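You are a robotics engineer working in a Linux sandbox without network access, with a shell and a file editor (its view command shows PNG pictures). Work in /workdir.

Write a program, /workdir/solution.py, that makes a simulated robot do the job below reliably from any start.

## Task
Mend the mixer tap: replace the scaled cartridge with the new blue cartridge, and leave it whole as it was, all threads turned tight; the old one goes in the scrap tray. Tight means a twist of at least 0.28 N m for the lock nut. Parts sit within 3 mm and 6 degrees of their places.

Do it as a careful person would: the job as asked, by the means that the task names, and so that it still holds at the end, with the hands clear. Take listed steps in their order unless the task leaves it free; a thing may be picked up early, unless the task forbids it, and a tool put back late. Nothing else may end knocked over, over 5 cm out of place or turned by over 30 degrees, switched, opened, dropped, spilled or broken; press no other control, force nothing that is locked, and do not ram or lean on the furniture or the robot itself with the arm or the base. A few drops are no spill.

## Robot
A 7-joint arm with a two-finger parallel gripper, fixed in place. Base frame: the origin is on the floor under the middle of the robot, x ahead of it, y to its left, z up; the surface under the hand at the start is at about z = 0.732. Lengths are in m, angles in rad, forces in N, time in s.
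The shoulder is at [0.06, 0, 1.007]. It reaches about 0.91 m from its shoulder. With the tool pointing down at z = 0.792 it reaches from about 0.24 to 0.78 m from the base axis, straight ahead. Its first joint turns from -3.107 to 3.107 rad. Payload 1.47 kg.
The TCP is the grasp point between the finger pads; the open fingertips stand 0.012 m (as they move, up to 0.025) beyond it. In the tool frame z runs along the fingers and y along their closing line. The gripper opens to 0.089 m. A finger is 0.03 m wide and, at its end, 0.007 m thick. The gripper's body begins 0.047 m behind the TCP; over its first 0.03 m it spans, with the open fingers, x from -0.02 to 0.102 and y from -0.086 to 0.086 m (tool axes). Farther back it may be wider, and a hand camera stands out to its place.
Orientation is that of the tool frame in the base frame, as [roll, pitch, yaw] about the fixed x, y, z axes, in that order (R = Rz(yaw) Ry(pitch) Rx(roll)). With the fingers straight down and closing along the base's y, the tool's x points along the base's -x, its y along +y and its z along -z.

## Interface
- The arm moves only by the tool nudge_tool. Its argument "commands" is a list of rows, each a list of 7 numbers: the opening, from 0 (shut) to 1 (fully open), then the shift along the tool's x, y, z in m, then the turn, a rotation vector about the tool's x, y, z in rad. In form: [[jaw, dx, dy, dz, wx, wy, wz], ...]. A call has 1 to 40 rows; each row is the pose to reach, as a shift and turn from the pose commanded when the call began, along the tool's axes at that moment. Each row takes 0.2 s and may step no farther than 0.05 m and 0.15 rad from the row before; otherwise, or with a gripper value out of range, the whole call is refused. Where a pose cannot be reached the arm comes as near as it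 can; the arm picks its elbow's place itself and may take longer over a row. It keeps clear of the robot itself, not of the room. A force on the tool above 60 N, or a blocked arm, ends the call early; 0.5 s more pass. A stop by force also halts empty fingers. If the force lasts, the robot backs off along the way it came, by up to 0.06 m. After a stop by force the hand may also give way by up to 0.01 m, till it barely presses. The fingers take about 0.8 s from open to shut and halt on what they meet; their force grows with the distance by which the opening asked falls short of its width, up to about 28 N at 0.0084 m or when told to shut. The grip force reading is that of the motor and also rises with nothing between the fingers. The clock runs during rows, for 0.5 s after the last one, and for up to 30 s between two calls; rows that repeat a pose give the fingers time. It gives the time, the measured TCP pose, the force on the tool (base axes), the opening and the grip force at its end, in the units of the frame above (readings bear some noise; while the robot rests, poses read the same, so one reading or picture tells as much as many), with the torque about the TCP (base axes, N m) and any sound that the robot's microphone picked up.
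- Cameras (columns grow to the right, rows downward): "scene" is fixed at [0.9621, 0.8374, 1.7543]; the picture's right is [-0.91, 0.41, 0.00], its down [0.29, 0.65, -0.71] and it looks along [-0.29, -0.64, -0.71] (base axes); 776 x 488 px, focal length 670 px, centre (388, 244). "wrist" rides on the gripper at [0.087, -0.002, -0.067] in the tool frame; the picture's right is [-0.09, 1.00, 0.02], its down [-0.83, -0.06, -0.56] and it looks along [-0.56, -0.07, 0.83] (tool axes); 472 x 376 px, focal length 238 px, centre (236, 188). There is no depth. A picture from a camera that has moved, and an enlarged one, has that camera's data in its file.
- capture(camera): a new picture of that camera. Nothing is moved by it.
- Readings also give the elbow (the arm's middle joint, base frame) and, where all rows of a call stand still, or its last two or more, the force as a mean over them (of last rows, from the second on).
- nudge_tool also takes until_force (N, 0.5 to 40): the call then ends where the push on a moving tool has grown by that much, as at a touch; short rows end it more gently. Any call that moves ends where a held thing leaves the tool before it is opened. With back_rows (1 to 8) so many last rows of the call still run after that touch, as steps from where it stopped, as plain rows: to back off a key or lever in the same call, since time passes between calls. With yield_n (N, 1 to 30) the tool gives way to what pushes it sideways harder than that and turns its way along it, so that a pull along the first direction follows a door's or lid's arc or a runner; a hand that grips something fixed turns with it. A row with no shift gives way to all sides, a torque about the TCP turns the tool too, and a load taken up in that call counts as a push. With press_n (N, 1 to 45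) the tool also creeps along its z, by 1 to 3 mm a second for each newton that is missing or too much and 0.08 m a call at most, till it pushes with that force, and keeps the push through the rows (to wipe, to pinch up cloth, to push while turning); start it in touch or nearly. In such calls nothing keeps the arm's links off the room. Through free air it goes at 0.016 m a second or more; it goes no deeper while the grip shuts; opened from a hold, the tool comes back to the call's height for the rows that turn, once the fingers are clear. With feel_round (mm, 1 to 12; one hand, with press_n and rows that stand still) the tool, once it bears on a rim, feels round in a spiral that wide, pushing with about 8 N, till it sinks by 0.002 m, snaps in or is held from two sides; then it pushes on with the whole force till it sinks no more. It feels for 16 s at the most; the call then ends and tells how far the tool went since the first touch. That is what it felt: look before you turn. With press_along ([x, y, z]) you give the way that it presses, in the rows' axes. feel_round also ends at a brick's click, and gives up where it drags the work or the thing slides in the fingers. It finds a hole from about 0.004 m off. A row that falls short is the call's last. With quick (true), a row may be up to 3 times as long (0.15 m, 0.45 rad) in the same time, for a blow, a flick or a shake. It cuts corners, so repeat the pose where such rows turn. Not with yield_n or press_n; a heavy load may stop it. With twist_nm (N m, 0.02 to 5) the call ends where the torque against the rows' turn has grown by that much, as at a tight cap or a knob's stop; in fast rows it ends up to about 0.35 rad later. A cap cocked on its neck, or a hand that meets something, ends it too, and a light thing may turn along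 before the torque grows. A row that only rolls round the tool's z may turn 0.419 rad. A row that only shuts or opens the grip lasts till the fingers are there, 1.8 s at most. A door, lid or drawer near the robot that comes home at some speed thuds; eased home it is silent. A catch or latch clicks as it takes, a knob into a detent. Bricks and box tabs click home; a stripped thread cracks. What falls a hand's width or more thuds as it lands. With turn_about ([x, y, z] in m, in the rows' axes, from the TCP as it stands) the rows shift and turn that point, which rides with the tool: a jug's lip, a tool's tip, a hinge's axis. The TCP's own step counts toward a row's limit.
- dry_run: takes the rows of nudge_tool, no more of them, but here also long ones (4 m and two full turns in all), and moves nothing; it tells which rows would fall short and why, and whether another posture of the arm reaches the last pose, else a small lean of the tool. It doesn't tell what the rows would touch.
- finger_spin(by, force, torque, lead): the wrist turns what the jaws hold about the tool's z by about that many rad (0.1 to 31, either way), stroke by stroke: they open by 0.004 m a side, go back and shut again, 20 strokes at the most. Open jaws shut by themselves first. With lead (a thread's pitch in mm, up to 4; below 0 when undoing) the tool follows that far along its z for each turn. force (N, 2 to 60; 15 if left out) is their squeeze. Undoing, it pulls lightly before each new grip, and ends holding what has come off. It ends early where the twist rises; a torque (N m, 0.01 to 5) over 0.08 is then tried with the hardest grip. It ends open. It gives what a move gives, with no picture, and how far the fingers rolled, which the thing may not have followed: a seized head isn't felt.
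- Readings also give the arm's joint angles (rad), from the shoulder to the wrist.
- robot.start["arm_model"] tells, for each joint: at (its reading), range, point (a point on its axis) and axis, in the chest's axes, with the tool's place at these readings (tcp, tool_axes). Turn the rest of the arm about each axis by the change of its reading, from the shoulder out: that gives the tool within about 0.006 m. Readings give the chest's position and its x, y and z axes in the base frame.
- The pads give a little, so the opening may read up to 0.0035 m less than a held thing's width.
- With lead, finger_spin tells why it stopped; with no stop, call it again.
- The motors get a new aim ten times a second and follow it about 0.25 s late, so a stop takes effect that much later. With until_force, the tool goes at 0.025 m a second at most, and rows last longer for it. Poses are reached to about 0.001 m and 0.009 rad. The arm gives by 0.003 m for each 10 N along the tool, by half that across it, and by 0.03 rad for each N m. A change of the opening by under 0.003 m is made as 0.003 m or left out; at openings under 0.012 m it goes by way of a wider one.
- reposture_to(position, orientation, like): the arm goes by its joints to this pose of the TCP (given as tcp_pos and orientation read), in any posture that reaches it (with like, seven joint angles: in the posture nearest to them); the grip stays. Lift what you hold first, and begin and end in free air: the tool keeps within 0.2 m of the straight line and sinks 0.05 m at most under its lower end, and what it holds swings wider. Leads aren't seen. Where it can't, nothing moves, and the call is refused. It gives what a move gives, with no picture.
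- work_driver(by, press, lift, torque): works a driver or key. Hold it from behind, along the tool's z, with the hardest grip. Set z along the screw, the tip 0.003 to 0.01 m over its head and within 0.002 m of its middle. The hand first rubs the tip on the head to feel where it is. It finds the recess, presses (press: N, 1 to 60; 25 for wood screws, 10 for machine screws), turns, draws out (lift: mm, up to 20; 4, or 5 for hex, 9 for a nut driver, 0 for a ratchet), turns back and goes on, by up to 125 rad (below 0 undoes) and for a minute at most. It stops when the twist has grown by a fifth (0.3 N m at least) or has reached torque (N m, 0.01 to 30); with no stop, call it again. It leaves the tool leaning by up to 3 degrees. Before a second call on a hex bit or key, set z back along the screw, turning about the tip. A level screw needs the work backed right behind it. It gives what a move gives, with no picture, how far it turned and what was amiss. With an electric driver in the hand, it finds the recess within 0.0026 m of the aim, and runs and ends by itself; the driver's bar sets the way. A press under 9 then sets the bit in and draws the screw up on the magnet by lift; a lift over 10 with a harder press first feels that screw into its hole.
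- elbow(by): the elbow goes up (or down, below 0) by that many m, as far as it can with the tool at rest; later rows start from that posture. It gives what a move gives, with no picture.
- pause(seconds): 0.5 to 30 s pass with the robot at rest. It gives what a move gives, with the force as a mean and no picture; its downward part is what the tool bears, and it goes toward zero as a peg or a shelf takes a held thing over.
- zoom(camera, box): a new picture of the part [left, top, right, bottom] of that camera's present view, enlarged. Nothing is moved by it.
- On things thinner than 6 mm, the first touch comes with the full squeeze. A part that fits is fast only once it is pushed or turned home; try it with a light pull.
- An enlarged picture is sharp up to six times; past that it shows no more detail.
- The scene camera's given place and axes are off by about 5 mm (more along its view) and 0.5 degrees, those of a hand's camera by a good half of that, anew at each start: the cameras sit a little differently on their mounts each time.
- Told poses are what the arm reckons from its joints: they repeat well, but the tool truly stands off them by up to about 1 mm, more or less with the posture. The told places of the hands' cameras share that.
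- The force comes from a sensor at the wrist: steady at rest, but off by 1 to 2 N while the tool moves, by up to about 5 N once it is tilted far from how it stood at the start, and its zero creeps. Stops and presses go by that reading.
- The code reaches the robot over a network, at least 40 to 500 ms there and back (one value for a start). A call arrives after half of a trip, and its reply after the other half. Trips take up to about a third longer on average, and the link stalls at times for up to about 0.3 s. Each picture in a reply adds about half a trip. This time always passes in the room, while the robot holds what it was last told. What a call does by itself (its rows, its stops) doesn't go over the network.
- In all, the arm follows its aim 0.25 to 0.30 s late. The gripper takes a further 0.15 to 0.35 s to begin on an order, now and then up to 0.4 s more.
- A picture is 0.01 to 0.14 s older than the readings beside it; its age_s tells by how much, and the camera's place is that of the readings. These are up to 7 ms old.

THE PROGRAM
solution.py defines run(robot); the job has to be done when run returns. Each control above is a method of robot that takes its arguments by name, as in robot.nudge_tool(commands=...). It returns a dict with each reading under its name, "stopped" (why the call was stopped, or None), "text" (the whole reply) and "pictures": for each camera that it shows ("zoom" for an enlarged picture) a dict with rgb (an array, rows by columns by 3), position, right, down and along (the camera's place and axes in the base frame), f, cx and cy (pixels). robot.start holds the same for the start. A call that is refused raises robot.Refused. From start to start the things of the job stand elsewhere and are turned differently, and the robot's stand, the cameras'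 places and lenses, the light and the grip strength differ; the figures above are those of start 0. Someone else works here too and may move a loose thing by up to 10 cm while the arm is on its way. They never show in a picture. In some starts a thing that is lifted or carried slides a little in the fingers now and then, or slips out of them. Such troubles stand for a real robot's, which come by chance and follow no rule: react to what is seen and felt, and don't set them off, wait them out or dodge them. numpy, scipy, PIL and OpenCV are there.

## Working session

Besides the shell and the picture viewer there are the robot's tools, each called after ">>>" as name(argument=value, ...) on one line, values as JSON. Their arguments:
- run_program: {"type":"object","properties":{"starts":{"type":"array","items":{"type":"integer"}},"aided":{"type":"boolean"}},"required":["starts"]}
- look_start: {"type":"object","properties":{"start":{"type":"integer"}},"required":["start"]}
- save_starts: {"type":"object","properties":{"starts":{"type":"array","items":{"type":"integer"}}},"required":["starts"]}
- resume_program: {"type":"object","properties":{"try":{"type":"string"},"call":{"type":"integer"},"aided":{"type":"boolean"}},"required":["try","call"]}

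Start 0 reads:
t: 0.0
tcp_pos: [0.3417, 0.1175, 1.1696]
orientation: [3.14, 0.0, -3.141]
contact_force: [0.0, 0.1, 0.1]
wrist_torque: [-0.02, -0.01, 0.0]
grip_width: 0.089
gripper_force: 0.2
joint angles: [1.14, -0.606, -0.452, 1.922, -0.257, 1.77, -2.435]
elbow: [0.0269, -0.126, 1.2751]
chest position: [-0.0001, -0.0, 1.007]
chest axes: [[1.0, 0.0005, 0.0], [-0.0005, 1.0, 0.0], [0.0, 0.0, 1.0]]
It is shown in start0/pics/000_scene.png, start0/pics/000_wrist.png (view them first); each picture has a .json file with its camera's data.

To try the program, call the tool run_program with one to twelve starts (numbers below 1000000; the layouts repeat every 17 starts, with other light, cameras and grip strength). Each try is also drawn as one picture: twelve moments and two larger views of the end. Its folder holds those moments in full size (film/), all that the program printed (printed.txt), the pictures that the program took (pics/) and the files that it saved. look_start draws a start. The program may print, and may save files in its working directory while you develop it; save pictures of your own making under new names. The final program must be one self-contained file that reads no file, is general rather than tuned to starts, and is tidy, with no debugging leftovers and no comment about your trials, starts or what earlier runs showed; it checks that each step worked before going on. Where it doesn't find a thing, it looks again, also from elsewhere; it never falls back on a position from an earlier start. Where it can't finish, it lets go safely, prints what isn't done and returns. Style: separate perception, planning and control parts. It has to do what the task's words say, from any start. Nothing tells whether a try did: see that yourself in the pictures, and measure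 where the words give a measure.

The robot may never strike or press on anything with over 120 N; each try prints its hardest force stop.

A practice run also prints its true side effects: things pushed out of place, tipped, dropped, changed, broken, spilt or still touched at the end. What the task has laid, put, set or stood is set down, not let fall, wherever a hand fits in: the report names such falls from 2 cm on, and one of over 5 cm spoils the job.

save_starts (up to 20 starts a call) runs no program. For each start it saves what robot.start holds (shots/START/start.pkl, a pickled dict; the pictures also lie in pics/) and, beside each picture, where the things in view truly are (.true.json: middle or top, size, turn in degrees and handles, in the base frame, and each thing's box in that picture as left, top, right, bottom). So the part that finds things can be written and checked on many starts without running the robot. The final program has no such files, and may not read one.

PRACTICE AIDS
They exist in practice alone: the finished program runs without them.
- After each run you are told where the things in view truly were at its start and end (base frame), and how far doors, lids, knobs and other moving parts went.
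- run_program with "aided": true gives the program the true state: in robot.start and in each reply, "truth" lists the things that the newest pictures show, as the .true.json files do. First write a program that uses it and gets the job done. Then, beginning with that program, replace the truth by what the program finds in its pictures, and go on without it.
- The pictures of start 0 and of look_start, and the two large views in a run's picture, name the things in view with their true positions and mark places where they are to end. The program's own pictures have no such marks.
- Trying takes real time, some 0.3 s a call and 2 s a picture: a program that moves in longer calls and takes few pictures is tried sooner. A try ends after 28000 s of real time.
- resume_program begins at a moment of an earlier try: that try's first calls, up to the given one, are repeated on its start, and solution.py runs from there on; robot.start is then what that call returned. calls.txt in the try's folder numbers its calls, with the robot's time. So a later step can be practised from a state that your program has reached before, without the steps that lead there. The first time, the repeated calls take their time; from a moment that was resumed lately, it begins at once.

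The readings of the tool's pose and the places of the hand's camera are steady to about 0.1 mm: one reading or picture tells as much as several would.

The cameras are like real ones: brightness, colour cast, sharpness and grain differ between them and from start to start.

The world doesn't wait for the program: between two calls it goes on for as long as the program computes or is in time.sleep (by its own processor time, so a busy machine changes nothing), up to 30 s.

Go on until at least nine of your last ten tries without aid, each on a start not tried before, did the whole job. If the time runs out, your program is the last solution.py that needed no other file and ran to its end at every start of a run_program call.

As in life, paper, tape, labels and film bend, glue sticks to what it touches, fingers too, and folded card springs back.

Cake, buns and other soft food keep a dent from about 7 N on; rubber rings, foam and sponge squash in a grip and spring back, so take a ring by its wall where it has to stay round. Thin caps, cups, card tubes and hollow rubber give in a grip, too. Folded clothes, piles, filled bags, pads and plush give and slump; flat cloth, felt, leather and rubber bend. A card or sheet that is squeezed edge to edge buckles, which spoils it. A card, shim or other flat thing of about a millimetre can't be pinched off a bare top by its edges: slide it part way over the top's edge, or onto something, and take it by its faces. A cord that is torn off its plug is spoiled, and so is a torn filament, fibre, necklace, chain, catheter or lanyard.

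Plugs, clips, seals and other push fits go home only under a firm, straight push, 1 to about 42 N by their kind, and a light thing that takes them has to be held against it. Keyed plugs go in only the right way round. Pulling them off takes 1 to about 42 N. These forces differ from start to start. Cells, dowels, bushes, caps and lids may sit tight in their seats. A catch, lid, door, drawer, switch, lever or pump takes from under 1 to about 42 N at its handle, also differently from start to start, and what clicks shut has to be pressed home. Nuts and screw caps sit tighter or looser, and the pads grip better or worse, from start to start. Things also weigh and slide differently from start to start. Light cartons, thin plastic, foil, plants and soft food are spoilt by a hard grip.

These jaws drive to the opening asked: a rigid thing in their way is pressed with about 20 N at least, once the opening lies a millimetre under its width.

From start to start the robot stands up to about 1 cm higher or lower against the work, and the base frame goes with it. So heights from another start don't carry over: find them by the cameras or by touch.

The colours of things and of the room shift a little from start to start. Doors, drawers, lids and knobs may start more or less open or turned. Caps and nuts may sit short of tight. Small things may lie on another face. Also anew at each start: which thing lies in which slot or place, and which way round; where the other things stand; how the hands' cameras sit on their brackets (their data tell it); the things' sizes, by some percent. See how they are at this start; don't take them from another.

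```bash
cd /workdir; ls -laR . | head -50; cat start0/pics/*.json; nproc; free -g
```

```text
.:
total 16
drwxr-xr-x  4 agent agent 4096 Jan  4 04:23 .
drwxr-xr-x 22 root  root  4096 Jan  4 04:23 ..
drwxr-xr-x  2 agent agent 4096 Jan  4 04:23 pics
drwxr-xr-x  3 agent agent 4096 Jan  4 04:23 start0

./pics:
total 8
drwxr-xr-x 2 agent agent 4096 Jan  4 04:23 .
drwxr-xr-x 4 agent agent 4096 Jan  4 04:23 ..

./start0:
total 12
drwxr-xr-x 3 agent agent 4096 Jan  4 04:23 .
drwxr-xr-x 4 agent agent 4096 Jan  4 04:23 ..
drwxr-xr-x 2 agent agent 4096 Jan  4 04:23 pics

./start0/pics:
total 900
drwxr-xr-x 2 agent agent   4096 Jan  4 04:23 .
drwxr-xr-x 3 agent agent   4096 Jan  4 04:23 ..
-rw-r--r-- 1 agent agent    198 Jan  1  1970 000_scene.json
-rw-r--r-- 1 agent agent 670089 Jan  1  1970 000_scene.png
-rw-r--r-- 1 agent agent    199 Jan  1  1970 000_wrist.json
-rw-r--r-- 1 agent agent 233152 Jan  1  1970 000_wrist.png
{"position": [0.9621, 0.8374, 1.7543], "right": [-0.9114, 0.4116, 0.0], "down": [0.2915, 0.6456, -0.7058], "along": [-0.2905, -0.6433, -0.7084], "f": 670.4, "cx": 388.0, "cy": 244.0, "age_s": 0.035}{"position": [0.2562, 0.1139, 1.2371], "right": [0.0896, 0.9957, -0.0222], "down": [0.8268, -0.062, 0.5591], "along": [0.5553, -0.0684, -0.8288], "f": 237.9, "cx": 236.0, "cy": 188.0, "age_s": 0.029}2
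               total        used        free      shared  buff/cache   available
Mem:               3           0           3           0           0           3
Swap:              0           0           0
```

View /workdir/start0/pics/000_scene.png

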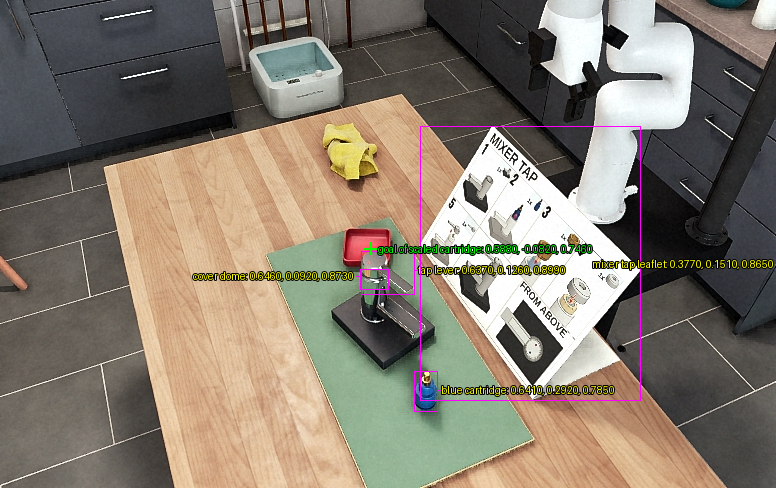

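View /workdir/start0/pics/000_wrist.png

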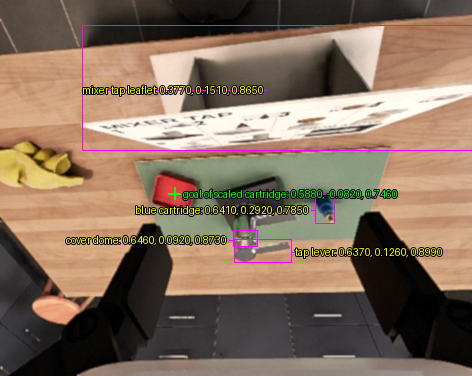

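>>> save_starts(starts=[0,1,2,3,4,5,6,7,8,9,10,11,12,13,14,15,16])

```text
shots/0: start.pkl, pics/000_scene.true.json, pics/000_wrist.true.json
shots/1: start.pkl, pics/000_scene.true.json, pics/000_wrist.true.json
shots/2: start.pkl, pics/000_scene.true.json, pics/000_wrist.true.json
shots/3: start.pkl, pics/000_scene.true.json, pics/000_wrist.true.json
shots/4: start.pkl, pics/000_scene.true.json, pics/000_wrist.true.json
shots/5: start.pkl, pics/000_scene.true.json, pics/000_wrist.true.json
shots/6: start.pkl, pics/000_scene.true.json, pics/000_wrist.true.json
shots/7: start.pkl, pics/000_scene.true.json, pics/000_wrist.true.json
shots/8: start.pkl, pics/000_scene.true.json, pics/000_wrist.true.json
shots/9: start.pkl, pics/000_scene.true.json, pics/000_wrist.true.json
shots/10: start.pkl, pics/000_scene.true.json, pics/000_wrist.true.json
shots/11: start.pkl, pics/000_scene.true.json, pics/000_wrist.true.json
shots/12: start.pkl, pics/000_scene.true.json, pics/000_wrist.true.json
shots/13: start.pkl, pics/000_scene.true.json, pics/000_wrist.true.json
shots/14: start.pkl, pics/000_scene.true.json, pics/000_wrist.true.json
shots/15: start.pkl, pics/000_scene.true.json, pics/000_wrist.true.json
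shots/16: start.pkl, pics/000_scene.true.json, pics/000_wrist.true.json
```

```bash
cd /workdir; ls shots shots/0 shots/0/pics; cat shots/0/pics/*.true.json; python3 -c "
import pickle
d=pickle.load(open('shots/0/start.pkl','rb'))
for k,v in d.items():
    if k!='pictures': print(k,v)
    else:
        for c,p in v.items(): print(c,{a:(b if a!='rgb' else b.shape) for a,b in p.items()})
"; python3 -V; pip list 2>/dev/null
```

```text
shots:
0
1
10
11
12
13
14
15
16
2
3
4
5
6
7
8
9

shots/0:
pics
start.pkl

shots/0/pics:
000_scene.json
000_scene.png
000_scene.true.json
000_wrist.json
000_wrist.png
000_wrist.true.json
{"time_s": 0.0, "things": [{"name": "blue cartridge", "centre": [0.641, 0.292, 0.785], "size": [0.036, 0.036, 0.086], "yaw": -80.0, "tilt": 0, "foot_top_z": [0.742, 0.827], "box": [414, 371, 437, 411]}, {"name": "cover dome", "centre": [0.646, 0.092, 0.873], "size": [0.052, 0.052, 0.022], "yaw": -165.0, "tilt": 0, "foot_top_z": [0.862, 0.884], "box": [360, 269, 388, 289]}, {"name": "tap lever", "centre": [0.637, 0.126, 0.899], "size": [0.046, 0.117, 0.026], "yaw": -165.0, "tilt": 0, "foot_top_z": [0.886, 0.912], "box": [361, 251, 414, 294]}, {"name": "scrap tray", "top": [0.588, -0.082, 0.746], "size": [0.085, 0.085], "yaw": 64.0}, {"name": "mixer tap leaflet", "centre": [0.377, 0.151, 0.865], "size": [0.42, 0.193, 0.265], "yaw": 91.0, "tilt": 0, "foot_top_z": [0.732, 0.998], "box": [420, 126, 640, 400]}]}{"time_s": 0.0, "things": [{"name": "blue cartridge", "centre": [0.641, 0.292, 0.785], "size": [0.036, 0.036, 0.086], "yaw": -80.0, "tilt": 0, "foot_top_z": [0.742, 0.827], "box": [315, 194, 334, 223]}, {"name": "cover dome", "centre": [0.646, 0.092, 0.873], "size": [0.052, 0.052, 0.022], "yaw": -165.0, "tilt": 0, "foot_top_z": [0.862, 0.884], "box": [233,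 230, 257, 246]}, {"name": "tap lever", "centre": [0.637, 0.126, 0.899], "size": [0.046, 0.117, 0.026], "yaw": -165.0, "tilt": 0, "foot_top_z": [0.886, 0.912], "box": [234, 239, 291, 262]}, {"name": "scrap tray", "top": [0.588, -0.082, 0.746], "size": [0.085, 0.085], "yaw": 64.0}, {"name": "mixer tap leaflet", "centre": [0.377, 0.151, 0.865], "size": [0.42, 0.193, 0.265], "yaw": 91.0, "tilt": 0, "foot_top_z": [0.732, 0.998], "box": [82, 25, 472, 150]}]}stopped None
text t: 0.0
tcp_pos: [0.3417, 0.1175, 1.1696]
orientation: [3.14, 0.0, -3.141]
contact_force: [0.0, 0.1, 0.1]
wrist_torque: [-0.02, -0.01, 0.0]
grip_width: 0.089
gripper_force: 0.2
joint angles: [1.14, -0.606, -0.452, 1.922, -0.257, 1.77, -2.435]
elbow: [0.0269, -0.126, 1.2751]
chest position: [-0.0001, -0.0, 1.007]
chest axes: [[1.0, 0.0005, 0.0], [-0.0005, 1.0, 0.0], [0.0, 0.0, 1.0]]
t 0.0
tcp_pos [0.3417, 0.1175, 1.1696]
orientation [3.14, 0.0, -3.141]
contact_force [0.0, 0.1, 0.1]
wrist_torque [-0.02, -0.01, 0.0]
grip_width 0.089
gripper_force 0.2
joint angles [1.14, -0.606, -0.452, 1.922, -0.257, 1.77, -2.435]
elbow [0.0269, -0.126, 1.2751]
chest position [-0.0001, -0.0, 1.007]
chest axes [[1.0, 0.0005, 0.0], [-0.0005, 1.0, 0.0], [0.0, 0.0, 1.0]]
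scene {'position': array([0.9621, 0.8374, 1.7543]), 'right': array([-0.9114,  0.4116,  0.    ]), 'down': array([ 0.2915,  0.6456, -0.7058]), 'along': array([-0.2905, -0.6433, -0.7084]), 'f': 670.4, 'cx': 388.0, 'cy': 244.0, 'age_s': 0.035, 'rgb': (488, 776, 3)}
wrist {'position': array([0.2562, 0.1139, 1.2371]), 'right': array([ 0.0896,  0.9957, -0.0222]), 'down': array([ 0.8268, -0.062 ,  0.5591]), 'along': array([ 0.5553, -0.0684, -0.8288]), 'f': 237.9, 'cx': 236.0, 'cy': 188.0, 'age_s': 0.029, 'rgb': (376, 472, 3)}
arm_model {'at': [1.13987, -0.60563, -0.45274, 1.92108, -0.25604, 1.77029, -2.43439], 'range': [[-3.05433, 3.05433], [-2.02458, 2.05949], [-3.05433, 3.05433], [-0.05236, 3.15905], [-3.05433, 3.05433], [-1.65806, 3.10669], [-3.05433, 3.05433]], 'point': [[0.06, 0.0, 0.0], [0.06, 0.0, 0.0], [-0.0097, -0.1516, 0.2409], [0.0274, -0.1259, 0.2678], [0.284, 0.0676, 0.4093], [0.284, 0.0676, 0.4093], [0.3418, 0.117, 0.3123]], 'axis': [[0.0, 0.0, 1.0], [-0.9085, 0.4178, 0.0], [-0.2378, -0.5173, 0.8221], [-0.6668, 0.7024, 0.249], [0.745, 0.6368, 0.1987], [-0.6499, 0.7601, 0.0009], [-0.0002, 0.001, -1.0]], 'slides': [False, False, False, False, False, False, False], 'tcp': [0.3417, 0.1172, 0.1625], 'tool_axes': [[-1.0, -0.0002, 0.0002], [-0.0002, 1.0, 0.001], [-0.0002, 0.001, -1.0]]}
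Python 3.13.15
```

```bash
cd /workdir; python3 -c "
import json,pickle
for s in range(17):
    d=pickle.load(open(f'shots/{s}/start.pkl','rb'))
    print(s,d['tcp_pos'],d['orientation'],d['pictures']['scene']['position'],d['pictures']['scene']['f'],d['pictures']['scene']['rgb'].shape,d['pictures']['wrist']['f'],d['pictures']['wrist']['rgb'].shape, d['chest position'])
    for t in json.load(open(f'shots/{s}/pics/000_scene.true.json'))['things']:
        print('   ',{k:v for k,v in t.items() if k!='box'})
"
python3 -c "
from PIL import Image
for cam,(w,h) in (('scene',(776,488)),):
  for k,rng in enumerate([range(0,6),range(6,12),range(12,17)]):
    W=Image.new('RGB',(w*2,h*3))
    for i,s in enumerate(rng):
        W.paste(Image.open(f'shots/{s}/pics/000_{cam}.png'),((i%2)*w,(i//2)*h))
    W.save(f'pics/m_{cam}{k}.png')
"; python3 -c "import cv2,scipy,numpy;print(cv2.__version__,scipy.__version__,numpy.__version__)"
```

```text
0 [0.3417, 0.1175, 1.1696] [3.14, 0.0, -3.141] [0.9621 0.8374 1.7543] 670.4 (488, 776, 3) 237.9 (376, 472, 3) [-0.0001, -0.0, 1.007]
    {'name': 'blue cartridge', 'centre': [0.641, 0.292, 0.785], 'size': [0.036, 0.036, 0.086], 'yaw': -80.0, 'tilt': 0, 'foot_top_z': [0.742, 0.827]}
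    {'name': 'cover dome', 'centre': [0.646, 0.092, 0.873], 'size': [0.052, 0.052, 0.022], 'yaw': -165.0, 'tilt': 0, 'foot_top_z': [0.862, 0.884]}
    {'name': 'tap lever', 'centre': [0.637, 0.126, 0.899], 'size': [0.046, 0.117, 0.026], 'yaw': -165.0, 'tilt': 0, 'foot_top_z': [0.886, 0.912]}
    {'name': 'scrap tray', 'top': [0.588, -0.082, 0.746], 'size': [0.085, 0.085], 'yaw': 64.0}
    {'name': 'mixer tap leaflet', 'centre': [0.377, 0.151, 0.865], 'size': [0.42, 0.193, 0.265], 'yaw': 91.0, 'tilt': 0, 'foot_top_z': [0.732, 0.998]}
1 [0.1009, 0.349, 1.147] [3.141, 0.0, 3.141] [0.1201 1.0871 1.4991] 670.4 (488, 776, 3) 231.6 (376, 472, 3) [-0.0, 0.0, 1.007]
    {'name': 'blue cartridge', 'centre': [0.234, 0.689, 0.78], 'size': [0.034, 0.034, 0.078], 'yaw': -26.0, 'tilt': 0, 'foot_top_z': [0.741, 0.819]}
    {'name': 'cover dome', 'centre': [0.372, 0.545, 0.861], 'size': [0.048, 0.048, 0.02], 'yaw': -129.0, 'tilt': 0, 'foot_top_z': [0.851, 0.871]}
    {'name': 'tap lever', 'centre': [0.346, 0.565, 0.885], 'size': [0.042, 0.107, 0.024], 'yaw': -129.0, 'tilt': 0, 'foot_top_z': [0.873, 0.897]}
    {'name': 'scrap tray', 'top': [0.476, 0.398, 0.745], 'size': [0.085, 0.085], 'yaw': 138.0}
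    {'name': 'mixer tap leaflet', 'centre': [0.219, 0.372, 0.863], 'size': [0.42, 0.193, 0.265], 'yaw': 143.0, 'tilt': 0, 'foot_top_z': [0.73, 0.996]}
2 [0.3792, -0.3089, 1.0897] [3.138, 0.004, 3.14] [1.0489 0.544  1.9257] 670.4 (488, 776, 3) 220.1 (376, 472, 3) [-0.0001, 0.0001, 1.0069]
    {'name': 'blue cartridge', 'centre': [0.541, 0.276, 0.776], 'size': [0.032, 0.032, 0.076], 'yaw': -42.0, 'tilt': 0, 'foot_top_z': [0.738, 0.814]}
    {'name': 'cover dome', 'centre': [0.602, 0.016, 0.855], 'size': [0.046, 0.046, 0.019], 'yaw': -177.0, 'tilt': 0, 'foot_top_z': [0.845, 0.864]}
    {'name': 'tap lever', 'centre': [0.601, 0.047, 0.878], 'size': [0.041, 0.104, 0.023], 'yaw': -177.0, 'tilt': 0, 'foot_top_z': [0.866, 0.889]}
    {'name': 'scrap tray', 'top': [0.565, -0.167, 0.742], 'size': [0.083, 0.083], 'yaw': 24.0}
    {'name': 'face cloth', 'centre': [0.46, -0.498, 0.746], 'corners': [[0.394, -0.61, 0.731], [0.468, -0.617, 0.731], [0.501, -0.39, 0.751], [0.435, -0.395, 0.746]], 'top_z': 0.778, 'own_corners': [[0.403, -0.496, 0.731], [0.435, -0.395, 0.746], [0.49, -0.379, 0.756], [0.394, -0.61, 0.731]], 'lies_open': 0.29}
    {'name': 'scrap tray', 'centre': [0.565, -0.167, 0.749], 'size': [0.094, 0.094, 0.021], 'yaw': 24.0, 'tilt': 0, 'foot_top_z': [0.738, 0.76]}
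    {'name': 'mixer tap leaflet', 'centre': [0.353, 0.017, 0.86], 'size': [0.42, 0.193, 0.265], 'yaw': 86.0, 'tilt': 0, 'foot_top_z': [0.728, 0.993]}
3 [0.2832, 0.3958, 1.1036] [-3.141, 0.0, 3.142] [ 1.195  -0.4258  1.8544] 670.4 (488, 776, 3) 207.3 (376, 472, 3) [0.0, -0.0001, 1.0069]
    {'name': 'blue cartridge', 'centre': [0.601, 0.42, 0.78], 'size': [0.036, 0.036, 0.085], 'yaw': 77.0, 'tilt': 0, 'foot_top_z': [0.737, 0.822]}
    {'name': 'cover dome', 'centre': [0.592, 0.123, 0.868], 'size': [0.052, 0.052, 0.022], 'yaw': 175.0, 'tilt': 0, 'foot_top_z': [0.857, 0.878]}
    {'name': 'tap lever', 'centre': [0.595, 0.158, 0.894], 'size': [0.046, 0.116, 0.026], 'yaw': 175.0, 'tilt': 0, 'foot_top_z': [0.881, 0.907]}
    {'name': 'scrap tray', 'top': [0.625, -0.054, 0.741], 'size': [0.082, 0.082], 'yaw': -34.0}
    {'name': 'mixer tap leaflet', 'centre': [0.366, 0.104, 0.86], 'size': [0.42, 0.193, 0.265], 'yaw': 102.0, 'tilt': 0, 'foot_top_z': [0.727, 0.992]}
4 [0.1059, 0.3805, 1.1282] [-3.142, 0.0, 3.14] [1.0679 0.2715 1.4315] 517.6 (488, 776, 3) 210.5 (376, 472, 3) [-0.0001, 0.0001, 1.0071]
    {'name': 'blue cartridge', 'centre': [0.291, 0.612, 0.785], 'size': [0.033, 0.033, 0.076], 'yaw': 106.0, 'tilt': 0, 'foot_top_z': [0.747, 0.823]}
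    {'name': 'cover dome', 'centre': [0.446, 0.447, 0.864], 'size': [0.047, 0.047, 0.02], 'yaw': -147.0, 'tilt': 0, 'foot_top_z': [0.854, 0.874]}
    {'name': 'tap lever', 'centre': [0.429, 0.473, 0.887], 'size': [0.041, 0.104, 0.023], 'yaw': -147.0, 'tilt': 0, 'foot_top_z': [0.876, 0.899]}
    {'name': 'scrap tray', 'top': [0.545, 0.249, 0.751], 'size': [0.084, 0.084], 'yaw': -84.0}
    {'name': 'mixer tap leaflet', 'centre': [0.206, 0.385, 0.87], 'size': [0.42, 0.193, 0.265], 'yaw': 124.0, 'tilt': 0, 'foot_top_z': [0.737, 1.003]}
5 [0.3858, 0.0658, 1.0934] [3.141, 0.0, -3.142] [1.0808 0.0511 1.4989] 629.3 (488, 776, 3) 250.0 (376, 472, 3) [0.0, 0.0, 1.007]
    {'name': 'blue cartridge', 'centre': [0.448, 0.565, 0.786], 'size': [0.036, 0.036, 0.084], 'yaw': 48.0, 'tilt': 0, 'foot_top_z': [0.744, 0.828]}
    {'name': 'cover dome', 'centre': [0.622, 0.349, 0.873], 'size': [0.051, 0.051, 0.022], 'yaw': -167.0, 'tilt': 0, 'foot_top_z': [0.862, 0.884]}
    {'name': 'tap lever', 'centre': [0.614, 0.383, 0.899], 'size': [0.045, 0.115, 0.026], 'yaw': -167.0, 'tilt': 0, 'foot_top_z': [0.886, 0.911]}
    {'name': 'scrap tray', 'top': [0.67, 0.197, 0.748], 'size': [0.085, 0.085], 'yaw': -58.0}
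    {'name': 'mixer tap leaflet', 'centre': [0.403, 0.24, 0.866], 'size': [0.42, 0.193, 0.265], 'yaw': 122.0, 'tilt': 0, 'foot_top_z': [0.733, 0.999]}
6 [0.3556, 0.3988, 1.1414] [3.14, 0.002, -3.142] [0.9107 0.5665 1.6002] 670.4 (488, 776, 3) 213.4 (376, 472, 3) [0.0, 0.0, 1.0068]
    {'name': 'blue cartridge', 'centre': [0.235, 0.718, 0.783], 'size': [0.034, 0.034, 0.079], 'yaw': 178.0, 'tilt': 0, 'foot_top_z': [0.743, 0.823]}
    {'name': 'cover dome', 'centre': [0.366, 0.542, 0.865], 'size': [0.048, 0.048, 0.02], 'yaw': -131.0, 'tilt': 0, 'foot_top_z': [0.855, 0.875]}
    {'name': 'tap lever', 'centre': [0.341, 0.564, 0.889], 'size': [0.043, 0.108, 0.024], 'yaw': -131.0, 'tilt': 0, 'foot_top_z': [0.877, 0.901]}
    {'name': 'scrap tray', 'top': [0.515, 0.435, 0.747], 'size': [0.088, 0.088], 'yaw': -110.0}
    {'name': 'mixer tap leaflet', 'centre': [0.29, 0.307, 0.866], 'size': [0.42, 0.193, 0.265], 'yaw': 146.0, 'tilt': 0, 'foot_top_z': [0.734, 0.999]}
    {'name': 'mixer tap', 'centre': [0.343, 0.562, 0.799], 'size': [0.116, 0.167, 0.111], 'yaw': -131.0, 'tilt': 0, 'foot_top_z': [0.743, 0.855]}
    {'name': 'scrap tray', 'centre': [0.515, 0.435, 0.754], 'size': [0.1, 0.1, 0.022], 'yaw': -110.0, 'tilt': 0, 'foot_top_z': [0.743, 0.765]}
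    {'name': 'green work board', 'centre': [0.38, 0.581, 0.739], 'size': [0.583, 0.286, 0.01], 'yaw': 146.0, 'tilt': 0, 'foot_top_z': [0.734, 0.743]}
7 [-0.0039, 0.3817, 1.1686] [-3.14, 0.0, -3.141] [0.8491 0.5849 1.5694] 494.8 (488, 776, 3) 225.0 (376, 472, 3) [0.0001, -0.0001, 1.0071]
    {'name': 'blue cartridge', 'centre': [0.044, 0.658, 0.79], 'size': [0.035, 0.035, 0.082], 'yaw': -124.0, 'tilt': 0, 'foot_top_z': [0.749, 0.831]}
    {'name': 'cover dome', 'centre': [0.34, 0.57, 0.874], 'size': [0.05, 0.05, 0.021], 'yaw': -128.0, 'tilt': 0, 'foot_top_z': [0.864, 0.885]}
    {'name': 'tap lever', 'centre': [0.314, 0.591, 0.899], 'size': [0.044, 0.112, 0.025], 'yaw': -128.0, 'tilt': 0, 'foot_top_z': [0.887, 0.912]}
    {'name': 'scrap tray', 'top': [0.441, 0.428, 0.752], 'size': [0.086, 0.086], 'yaw': 29.0}
    {'name': 'mixer tap leaflet', 'centre': [0.164, 0.379, 0.871], 'size': [0.42, 0.193, 0.265], 'yaw': 146.0, 'tilt': 0, 'foot_top_z': [0.739, 1.004]}
8 [0.3912, 0.0208, 1.0672] [3.142, 0.0, -3.14] [1.0102 0.218  1.6098] 670.4 (488, 776, 3) 246.8 (376, 472, 3) [0.0002, -0.0001, 1.0069]
    {'name': 'blue cartridge', 'centre': [0.442, 0.524, 0.788], 'size': [0.034, 0.034, 0.081], 'yaw': 47.0, 'tilt': 0, 'foot_top_z': [0.747, 0.828]}
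    {'name': 'cover dome', 'centre': [0.521, 0.357, 0.871], 'size': [0.049, 0.049, 0.021], 'yaw': -134.0, 'tilt': 0, 'foot_top_z': [0.861, 0.881]}
    {'name': 'tap lever', 'centre': [0.497, 0.38, 0.896], 'size': [0.043, 0.11, 0.025], 'yaw': -134.0, 'tilt': 0, 'foot_top_z': [0.883, 0.908]}
    {'name': 'scrap tray', 'top': [0.619, 0.142, 0.751], 'size': [0.083, 0.083], 'yaw': -33.0}
    {'name': 'mixer tap leaflet', 'centre': [0.281, 0.274, 0.869], 'size': [0.42, 0.193, 0.265], 'yaw': 123.0, 'tilt': 0, 'foot_top_z': [0.737, 1.002]}
    {'name': 'scrap tray', 'centre': [0.619, 0.142, 0.758], 'size': [0.095, 0.095, 0.021], 'yaw': -33.0, 'tilt': 0, 'foot_top_z': [0.747, 0.768]}
9 [0.2761, 0.3194, 1.0839] [3.141, 0.0, -3.141] [0.895  0.4597 1.5874] 614.1 (488, 776, 3) 220.8 (376, 472, 3) [-0.0, 0.0001, 1.007]
    {'name': 'blue cartridge', 'centre': [0.237, 0.704, 0.782], 'size': [0.034, 0.034, 0.08], 'yaw': 172.0, 'tilt': 0, 'foot_top_z': [0.742, 0.822]}
    {'name': 'cover dome', 'centre': [0.424, 0.499, 0.864], 'size': [0.049, 0.049, 0.021], 'yaw': -148.0, 'tilt': 0, 'foot_top_z': [0.854, 0.875]}
    {'name': 'tap lever', 'centre': [0.406, 0.527, 0.889], 'size': [0.043, 0.109, 0.024], 'yaw': -148.0, 'tilt': 0, 'foot_top_z': [0.877, 0.901]}
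    {'name': 'scrap tray', 'top': [0.527, 0.37, 0.746], 'size': [0.083, 0.083], 'yaw': 100.0}
    {'name': 'mixer tap leaflet', 'centre': [0.243, 0.327, 0.865], 'size': [0.42, 0.193, 0.265], 'yaw': 139.0, 'tilt': 0, 'foot_top_z': [0.732, 0.998]}
    {'name': 'mixer tap', 'centre': [0.407, 0.525, 0.798], 'size': [0.117, 0.169, 0.112], 'yaw': -148.0, 'tilt': 0, 'foot_top_z': [0.742, 0.854]}
    {'name': 'scrap tray', 'centre': [0.527, 0.37, 0.752], 'size': [0.094, 0.094, 0.021], 'yaw': 100.0, 'tilt': 0, 'foot_top_z': [0.742, 0.762]}
    {'name': 'green work board', 'centre': [0.41, 0.546, 0.737], 'size': [0.551, 0.27, 0.009], 'yaw': 137.0, 'tilt': 0, 'foot_top_z': [0.732, 0.742]}
10 [0.3697, 0.178, 1.1319] [3.141, 0.002, -3.14] [0.4964 1.0627 1.5184] 666.2 (488, 776, 3) 247.4 (376, 472, 3) [0.0001, -0.0002, 1.007]
    {'name': 'blue cartridge', 'centre': [0.342, 0.667, 0.778], 'size': [0.035, 0.035, 0.082], 'yaw': 169.0, 'tilt': 0, 'foot_top_z': [0.737, 0.819]}
    {'name': 'cover dome', 'centre': [0.456, 0.48, 0.863], 'size': [0.05, 0.05, 0.021], 'yaw': -153.0, 'tilt': 0, 'foot_top_z': [0.852, 0.873]}
    {'name': 'tap lever', 'centre': [0.44, 0.511, 0.888], 'size': [0.044, 0.112, 0.025], 'yaw': -153.0, 'tilt': 0, 'foot_top_z': [0.876, 0.901]}
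    {'name': 'scrap tray', 'top': [0.542, 0.291, 0.741], 'size': [0.084, 0.084], 'yaw': -32.0}
    {'name': 'mixer tap leaflet', 'centre': [0.229, 0.354, 0.86], 'size': [0.42, 0.193, 0.265], 'yaw': 124.0, 'tilt': 0, 'foot_top_z': [0.728, 0.993]}
    {'name': 'scrap tray', 'centre': [0.542, 0.291, 0.748], 'size': [0.095, 0.095, 0.022], 'yaw': -32.0, 'tilt': 0, 'foot_top_z': [0.737, 0.759]}
11 [0.4113, 0.3403, 1.0761] [-3.14, -0.002, 3.142] [ 1.0327 -0.4642  1.5414] 549.8 (488, 776, 3) 236.5 (376, 472, 3) [-0.0003, 0.0, 1.0071]
    {'name': 'blue cartridge', 'centre': [0.655, 0.139, 0.778], 'size': [0.034, 0.034, 0.079], 'yaw': 59.0, 'tilt': 0, 'foot_top_z': [0.739, 0.818]}
    {'name': 'cover dome', 'centre': [0.609, -0.033, 0.86], 'size': [0.048, 0.048, 0.02], 'yaw': -174.0, 'tilt': 0, 'foot_top_z': [0.85, 0.87]}
    {'name': 'tap lever', 'centre': [0.606, -0.001, 0.884], 'size': [0.042, 0.108, 0.024], 'yaw': -174.0, 'tilt': 0, 'foot_top_z': [0.872, 0.896]}
    {'name': 'scrap tray', 'top': [0.593, -0.213, 0.743], 'size': [0.084, 0.084], 'yaw': -27.0}
12 [0.0924, 0.4318, 1.1261] [3.141, 0.0, -3.141] [-0.0238  1.1226  1.4728] 625.0 (488, 776, 3) 237.2 (376, 472, 3) [-0.0002, -0.0001, 1.007]
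    {'name': 'blue cartridge', 'centre': [0.046, 0.688, 0.791], 'size': [0.036, 0.036, 0.084], 'yaw': 46.0, 'tilt': 0, 'foot_top_z': [0.749, 0.833]}
    {'name': 'cover dome', 'centre': [0.274, 0.573, 0.878], 'size': [0.051, 0.051, 0.022], 'yaw': -121.0, 'tilt': 0, 'foot_top_z': [0.867, 0.889]}
    {'name': 'tap lever', 'centre': [0.244, 0.591, 0.904], 'size': [0.045, 0.115, 0.026], 'yaw': -121.0, 'tilt': 0, 'foot_top_z': [0.891, 0.917]}
    {'name': 'scrap tray', 'top': [0.459, 0.425, 0.753], 'size': [0.086, 0.086], 'yaw': 70.0}
    {'name': 'mixer tap leaflet', 'centre': [0.13, 0.394, 0.872], 'size': [0.42, 0.193, 0.265], 'yaw': 145.0, 'tilt': 0, 'foot_top_z': [0.739, 1.005]}
    {'name': 'mixer tap', 'centre': [0.246, 0.59, 0.808], 'size': [0.123, 0.178, 0.118], 'yaw': -121.0, 'tilt': 0, 'foot_top_z': [0.749, 0.867]}
13 [0.4037, 0.1092, 1.0541] [-3.14, 0.002, 3.14] [1.3557 0.4553 1.6639] 670.4 (488, 776, 3) 223.4 (376, 472, 3) [0.0002, -0.0, 1.0069]
    {'name': 'blue cartridge', 'centre': [0.145, 0.644, 0.771], 'size': [0.036, 0.036, 0.084], 'yaw': -44.0, 'tilt': 0, 'foot_top_z': [0.729, 0.813]}
    {'name': 'cover dome', 'centre': [0.44, 0.545, 0.857], 'size': [0.051, 0.051, 0.021], 'yaw': -137.0, 'tilt': 0, 'foot_top_z': [0.847, 0.868]}
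    {'name': 'tap lever', 'centre': [0.417, 0.57, 0.883], 'size': [0.045, 0.114, 0.026], 'yaw': -137.0, 'tilt': 0, 'foot_top_z': [0.87, 0.896]}
    {'name': 'scrap tray', 'top': [0.576, 0.423, 0.733], 'size': [0.086, 0.086], 'yaw': -99.0}
    {'name': 'mixer tap leaflet', 'centre': [0.328, 0.328, 0.853], 'size': [0.42, 0.193, 0.265], 'yaw': 145.0, 'tilt': 0, 'foot_top_z': [0.72, 0.985]}
14 [0.3631, 0.3074, 1.0855] [-3.141, 0.0, 3.142] [0.3983 1.2687 1.8143] 670.4 (488, 776, 3) 219.0 (376, 472, 3) [-0.0001, 0.0001, 1.0071]
    {'name': 'blue cartridge', 'centre': [0.223, 0.634, 0.779], 'size': [0.037, 0.037, 0.086], 'yaw': -7.0, 'tilt': 0, 'foot_top_z': [0.736, 0.822]}
    {'name': 'cover dome', 'centre': [0.431, 0.461, 0.868], 'size': [0.053, 0.053, 0.022], 'yaw': -121.0, 'tilt': 0, 'foot_top_z': [0.857, 0.879]}
    {'name': 'tap lever', 'centre': [0.4, 0.479, 0.895], 'size': [0.046, 0.118, 0.026], 'yaw': -121.0, 'tilt': 0, 'foot_top_z': [0.882, 0.908]}
    {'name': 'scrap tray', 'top': [0.539, 0.305, 0.74], 'size': [0.088, 0.088], 'yaw': -34.0}
    {'name': 'mixer tap leaflet', 'centre': [0.245, 0.308, 0.859], 'size': [0.42, 0.193, 0.265], 'yaw': 136.0, 'tilt': 0, 'foot_top_z': [0.726, 0.991]}
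    {'name': 'mixer tap', 'centre': [0.402, 0.477, 0.797], 'size': [0.126, 0.182, 0.121], 'yaw': -121.0, 'tilt': 0, 'foot_top_z': [0.736, 0.857]}
    {'name': 'scrap tray', 'centre': [0.539, 0.305, 0.747], 'size': [0.1, 0.1, 0.021], 'yaw': -34.0, 'tilt': 0, 'foot_top_z': [0.736, 0.758]}
    {'name': 'green work board', 'centre': [0.432, 0.507, 0.731], 'size': [0.547, 0.294, 0.01], 'yaw': 139.0, 'tilt': 0, 'foot_top_z': [0.726, 0.736]}
15 [0.4068, -0.1889, 1.1006] [3.141, 0.0, -3.141] [0.8324 0.5996 1.5717] 529.5 (488, 776, 3) 226.0 (376, 472, 3) [-0.0, -0.0001, 1.0071]
    {'name': 'blue cartridge', 'centre': [0.609, 0.338, 0.789], 'size': [0.033, 0.033, 0.077], 'yaw': 94.0, 'tilt': 0, 'foot_top_z': [0.751, 0.827]}
    {'name': 'cover dome', 'centre': [0.603, 0.093, 0.868], 'size': [0.047, 0.047, 0.02], 'yaw': -166.0, 'tilt': 0, 'foot_top_z': [0.858, 0.878]}
    {'name': 'tap lever', 'centre': [0.595, 0.124, 0.891], 'size': [0.041, 0.105, 0.023], 'yaw': -166.0, 'tilt': 0, 'foot_top_z': [0.88, 0.903]}
    {'name': 'scrap tray', 'top': [0.546, -0.115, 0.754], 'size': [0.086, 0.086], 'yaw': -81.0}
    {'name': 'scrap tray', 'centre': [0.546, -0.115, 0.761], 'size': [0.098, 0.098, 0.021], 'yaw': -81.0, 'tilt': 0, 'foot_top_z': [0.751, 0.771]}
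    {'name': 'face cloth', 'centre': [0.477, -0.441, 0.758], 'corners': [[0.418, -0.557, 0.743], [0.491, -0.559, 0.743], [0.511, -0.331, 0.763], [0.446, -0.339, 0.758]], 'top_z': 0.79, 'own_corners': [[0.419, -0.442, 0.743], [0.446, -0.339, 0.758], [0.5, -0.32, 0.769], [0.418, -0.557, 0.743]], 'lies_open': 0.29}
    {'name': 'mixer tap leaflet', 'centre': [0.372, 0.144, 0.873], 'size': [0.42, 0.193, 0.265], 'yaw': 92.0, 'tilt': 0, 'foot_top_z': [0.74, 1.005]}
16 [0.376, 0.1086, 1.0888] [3.141, 0.0, 3.141] [0.412  1.0864 1.4896] 670.4 (488, 776, 3) 210.0 (376, 472, 3) [-0.0001, 0.0002, 1.0071]
    {'name': 'blue cartridge', 'centre': [0.366, 0.657, 0.776], 'size': [0.033, 0.033, 0.076], 'yaw': -77.0, 'tilt': 0, 'foot_top_z': [0.737, 0.814]}
    {'name': 'cover dome', 'centre': [0.469, 0.497, 0.854], 'size': [0.046, 0.046, 0.02], 'yaw': -139.0, 'tilt': 0, 'foot_top_z': [0.844, 0.864]}
    {'name': 'tap lever', 'centre': [0.448, 0.521, 0.877], 'size': [0.041, 0.104, 0.023], 'yaw': -139.0, 'tilt': 0, 'foot_top_z': [0.866, 0.889]}
    {'name': 'scrap tray', 'top': [0.581, 0.294, 0.741], 'size': [0.087, 0.087], 'yaw': 27.0}
    {'name': 'mixer tap leaflet', 'centre': [0.313, 0.331, 0.86], 'size': [0.42, 0.193, 0.265], 'yaw': 132.0, 'tilt': 0, 'foot_top_z': [0.727, 0.993]}
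    {'name': 'scrap tray', 'centre': [0.581, 0.294, 0.748], 'size': [0.099, 0.099, 0.022], 'yaw': 27.0, 'tilt': 0, 'foot_top_z': [0.737, 0.759]}
4.12.0 1.16.1 2.3.5
```

View /workdir/pics/m_scene0.png

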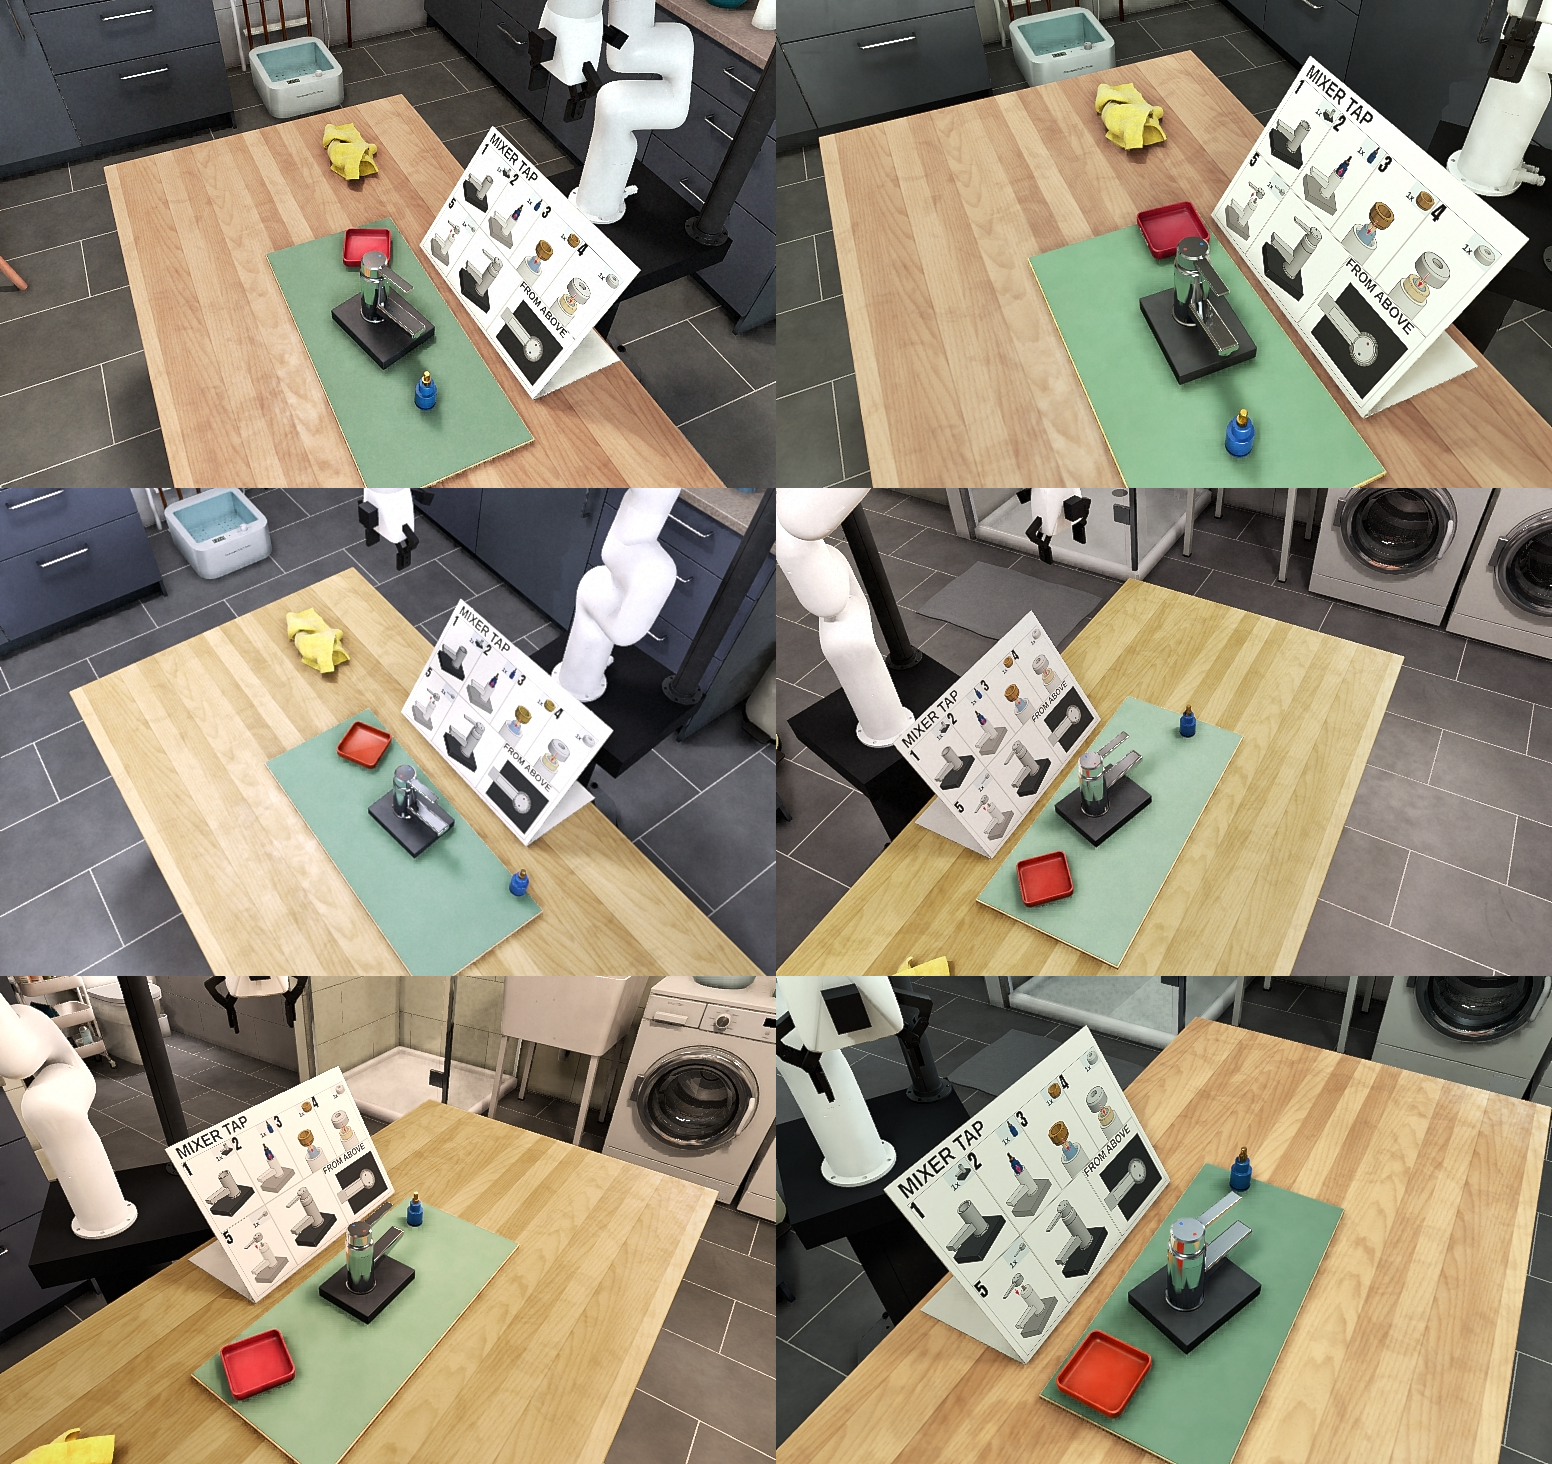

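```bash
cd /workdir; cat > solution.py <<'EOF'
import numpy as np
def run(robot):
    T={t['name']:t for t in robot.start['truth']} if isinstance(robot.start['truth'],list) else robot.start['truth']
    print(robot.start['truth'])
    print([m for m in dir(robot) if not m.startswith('_')])
    for b in ([100,40,400,400],[100,130,260,300],[220,70,380,240],[170,230,330,390],[360,190,500,360],[430,150,500,220]):
        r=robot.zoom(camera='scene',box=b)
        p=r['pictures']['zoom']
        print(r['text'], {k:(v if k!='rgb' else v.shape) for k,v in p.items()})
EOF
```

```text
(no output)
```

>>> run_program(starts=[5], aided=true)

```text
start 5: the program ran to its end; ended at 1 s after 6 calls; force stops 0; side effects: none; picture: runs/002_start5/film.png
truly, at the start (base frame, m): blue cartridge middle [0.448, 0.565, 0.786], turned 48.0 degrees; cover dome middle [0.622, 0.349, 0.873], turned -167.0 degrees; tap lever middle [0.614, 0.383, 0.899], turned -167.0 degrees; scrap tray top [0.67, 0.197, 0.748], turned -58.0 degrees; mixer tap leaflet middle [0.403, 0.24, 0.866], turned 122.0 degrees
truly, at the end (base frame, m): blue cartridge middle [0.448, 0.565, 0.786], turned 48.0 degrees; cover dome middle [0.622, 0.349, 0.873], turned -167.0 degrees; tap lever middle [0.614, 0.383, 0.899], turned -167.0 degrees; scrap tray top [0.67, 0.197, 0.748], turned -58.0 degrees; mixer tap leaflet middle [0.403, 0.24, 0.866], turned 122.0 degrees
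[{'name': 'blue cartridge', 'centre': [0.448, 0.565, 0.786], 'size': [0.036, 0.036, 0.084], 'yaw': 48.0, 'tilt': 0, 'foot_top_z': [0.744, 0.828]}, {'name': 'cover dome', 'centre': [0.622, 0.349, 0.873], 'size': [0.051, 0.051, 0.022], 'yaw': -167.0, 'tilt': 0, 'foot_top_z': [0.862, 0.884]}, {'name': 'tap lever', 'centre': [0.614, 0.383, 0.899], 'size': [0.045, 0.115, 0.026], 'yaw': -167.0, 'tilt': 0, 'foot_top_z': [0.886, 0.911]}, {'name': 'scrap tray', 'top': [0.67, 0.197, 0.748], 'size': [0.085, 0.085], 'yaw': -58.0}, {'name': 'mixer tap leaflet', 'centre': [0.403, 0.24, 0.866], 'size': [0.42, 0.193, 0.265], 'yaw': 122.0, 'tilt': 0, 'foot_top_z': [0.733, 0.999]}]
['Refused', 'start']
1.36 times; it has an f, cx and cy of its own {'position': array([1.0808, 0.0511, 1.4989]), 'right': array([0.4917, 0.8708, 0.    ]), 'down': array([ 0.631 , -0.3563, -0.6891]), 'along': array([-0.6001,  0.3388, -0.7246]), 'f': 853.0, 'cx': 526.0, 'cy': 276.5, 'age_s': 0.049, 'rgb': (488, 776, 3)}
2.87 times; it has an f, cx and cy of its own {'position': array([1.0808, 0.0511, 1.4989]), 'right': array([0.4917, 0.8708, 0.    ]), 'down': array([ 0.631 , -0.3563, -0.6891]), 'along': array([-0.6001,  0.3388, -0.7246]), 'f': 1806.4, 'cx': 985.1, 'cy': 327.2, 'age_s': 0.082, 'rgb': (488, 776, 3)}
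2.87 times; it has an f, cx and cy of its own {'position': array([1.0808, 0.0511, 1.4989]), 'right': array([0.4917, 0.8708, 0.    ]), 'down': array([ 0.631 , -0.3563, -0.6891]), 'along': array([-0.6001,  0.3388, -0.7246]), 'f': 1806.4, 'cx': 640.6, 'cy': 499.5, 'age_s': 0.105, 'rgb': (488, 776, 3)}
3.05 times; it has an f, cx and cy of its own {'position': array([1.0808, 0.0511, 1.4989]), 'right': array([0.4917, 0.8708, 0.    ]), 'down': array([ 0.631 , -0.3563, -0.6891]), 'along': array([-0.6001,  0.3388, -0.7246]), 'f': 1919.3, 'cx': 808.9, 'cy': 42.7, 'age_s': 0.071, 'rgb': (488, 776, 3)}
2.87 times; it has an f, cx and cy of its own {'position': array([1.0808, 0.0511, 1.4989]), 'right': array([0.4917, 0.8708, 0.    ]), 'down': array([ 0.631 , -0.3563, -0.6891]), 'along': array([-0.6001,  0.3388, -0.7246]), 'f': 1806.4, 'cx': 267.4, 'cy': 155.0, 'age_s': 0.104, 'rgb': (488, 776, 3)}
6.97 times; it has an f, cx and cy of its own {'position': array([1.0808, 0.0511, 1.4989]), 'right': array([0.4917, 0.8708, 0.    ]), 'down': array([ 0.631 , -0.3563, -0.6891]), 'along': array([-0.6001,  0.3388, -0.7246]), 'f': 4387.0, 'cx': -148.8, 'cy': 655.3, 'age_s': 0.071, 'rgb': (488, 776, 3)}
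```

```bash
cd /workdir; ls -R runs/002_start5; cat runs/002_start5/calls.txt; python3 -c "
from PIL import Image
import glob
fs=sorted(glob.glob('runs/002_start5/pics/*zoom*.png'))
W=Image.new('RGB',(776*2,488*3))
for i,f in enumerate(fs): W.paste(Image.open(f),((i%2)*776,(i//2)*488))
W.save('pics/a.png')"
```

```text
runs/002_start5:
calls.txt
film
film.png
pics
printed.txt
solution.py

runs/002_start5/film:
00_0s.png
01_0s.png
02_0s.png
03_0s.png
04_0s.png
05_0s.png
06_1s.png
07_1s.png
08_1s.png
09_1s.png
10_1s.png
11_1s.png

runs/002_start5/pics:
000_scene.json
000_scene.png
000_wrist.json
000_wrist.png
001_zoom.json
001_zoom.png
002_zoom.json
002_zoom.png
003_zoom.json
003_zoom.png
004_zoom.json
004_zoom.png
005_zoom.json
005_zoom.png
006_zoom.json
006_zoom.png
1 0.1 s zoom
2 0.2 s zoom
3 0.2 s zoom
4 0.3 s zoom
5 0.5 s zoom
6 0.6 s zoom
```

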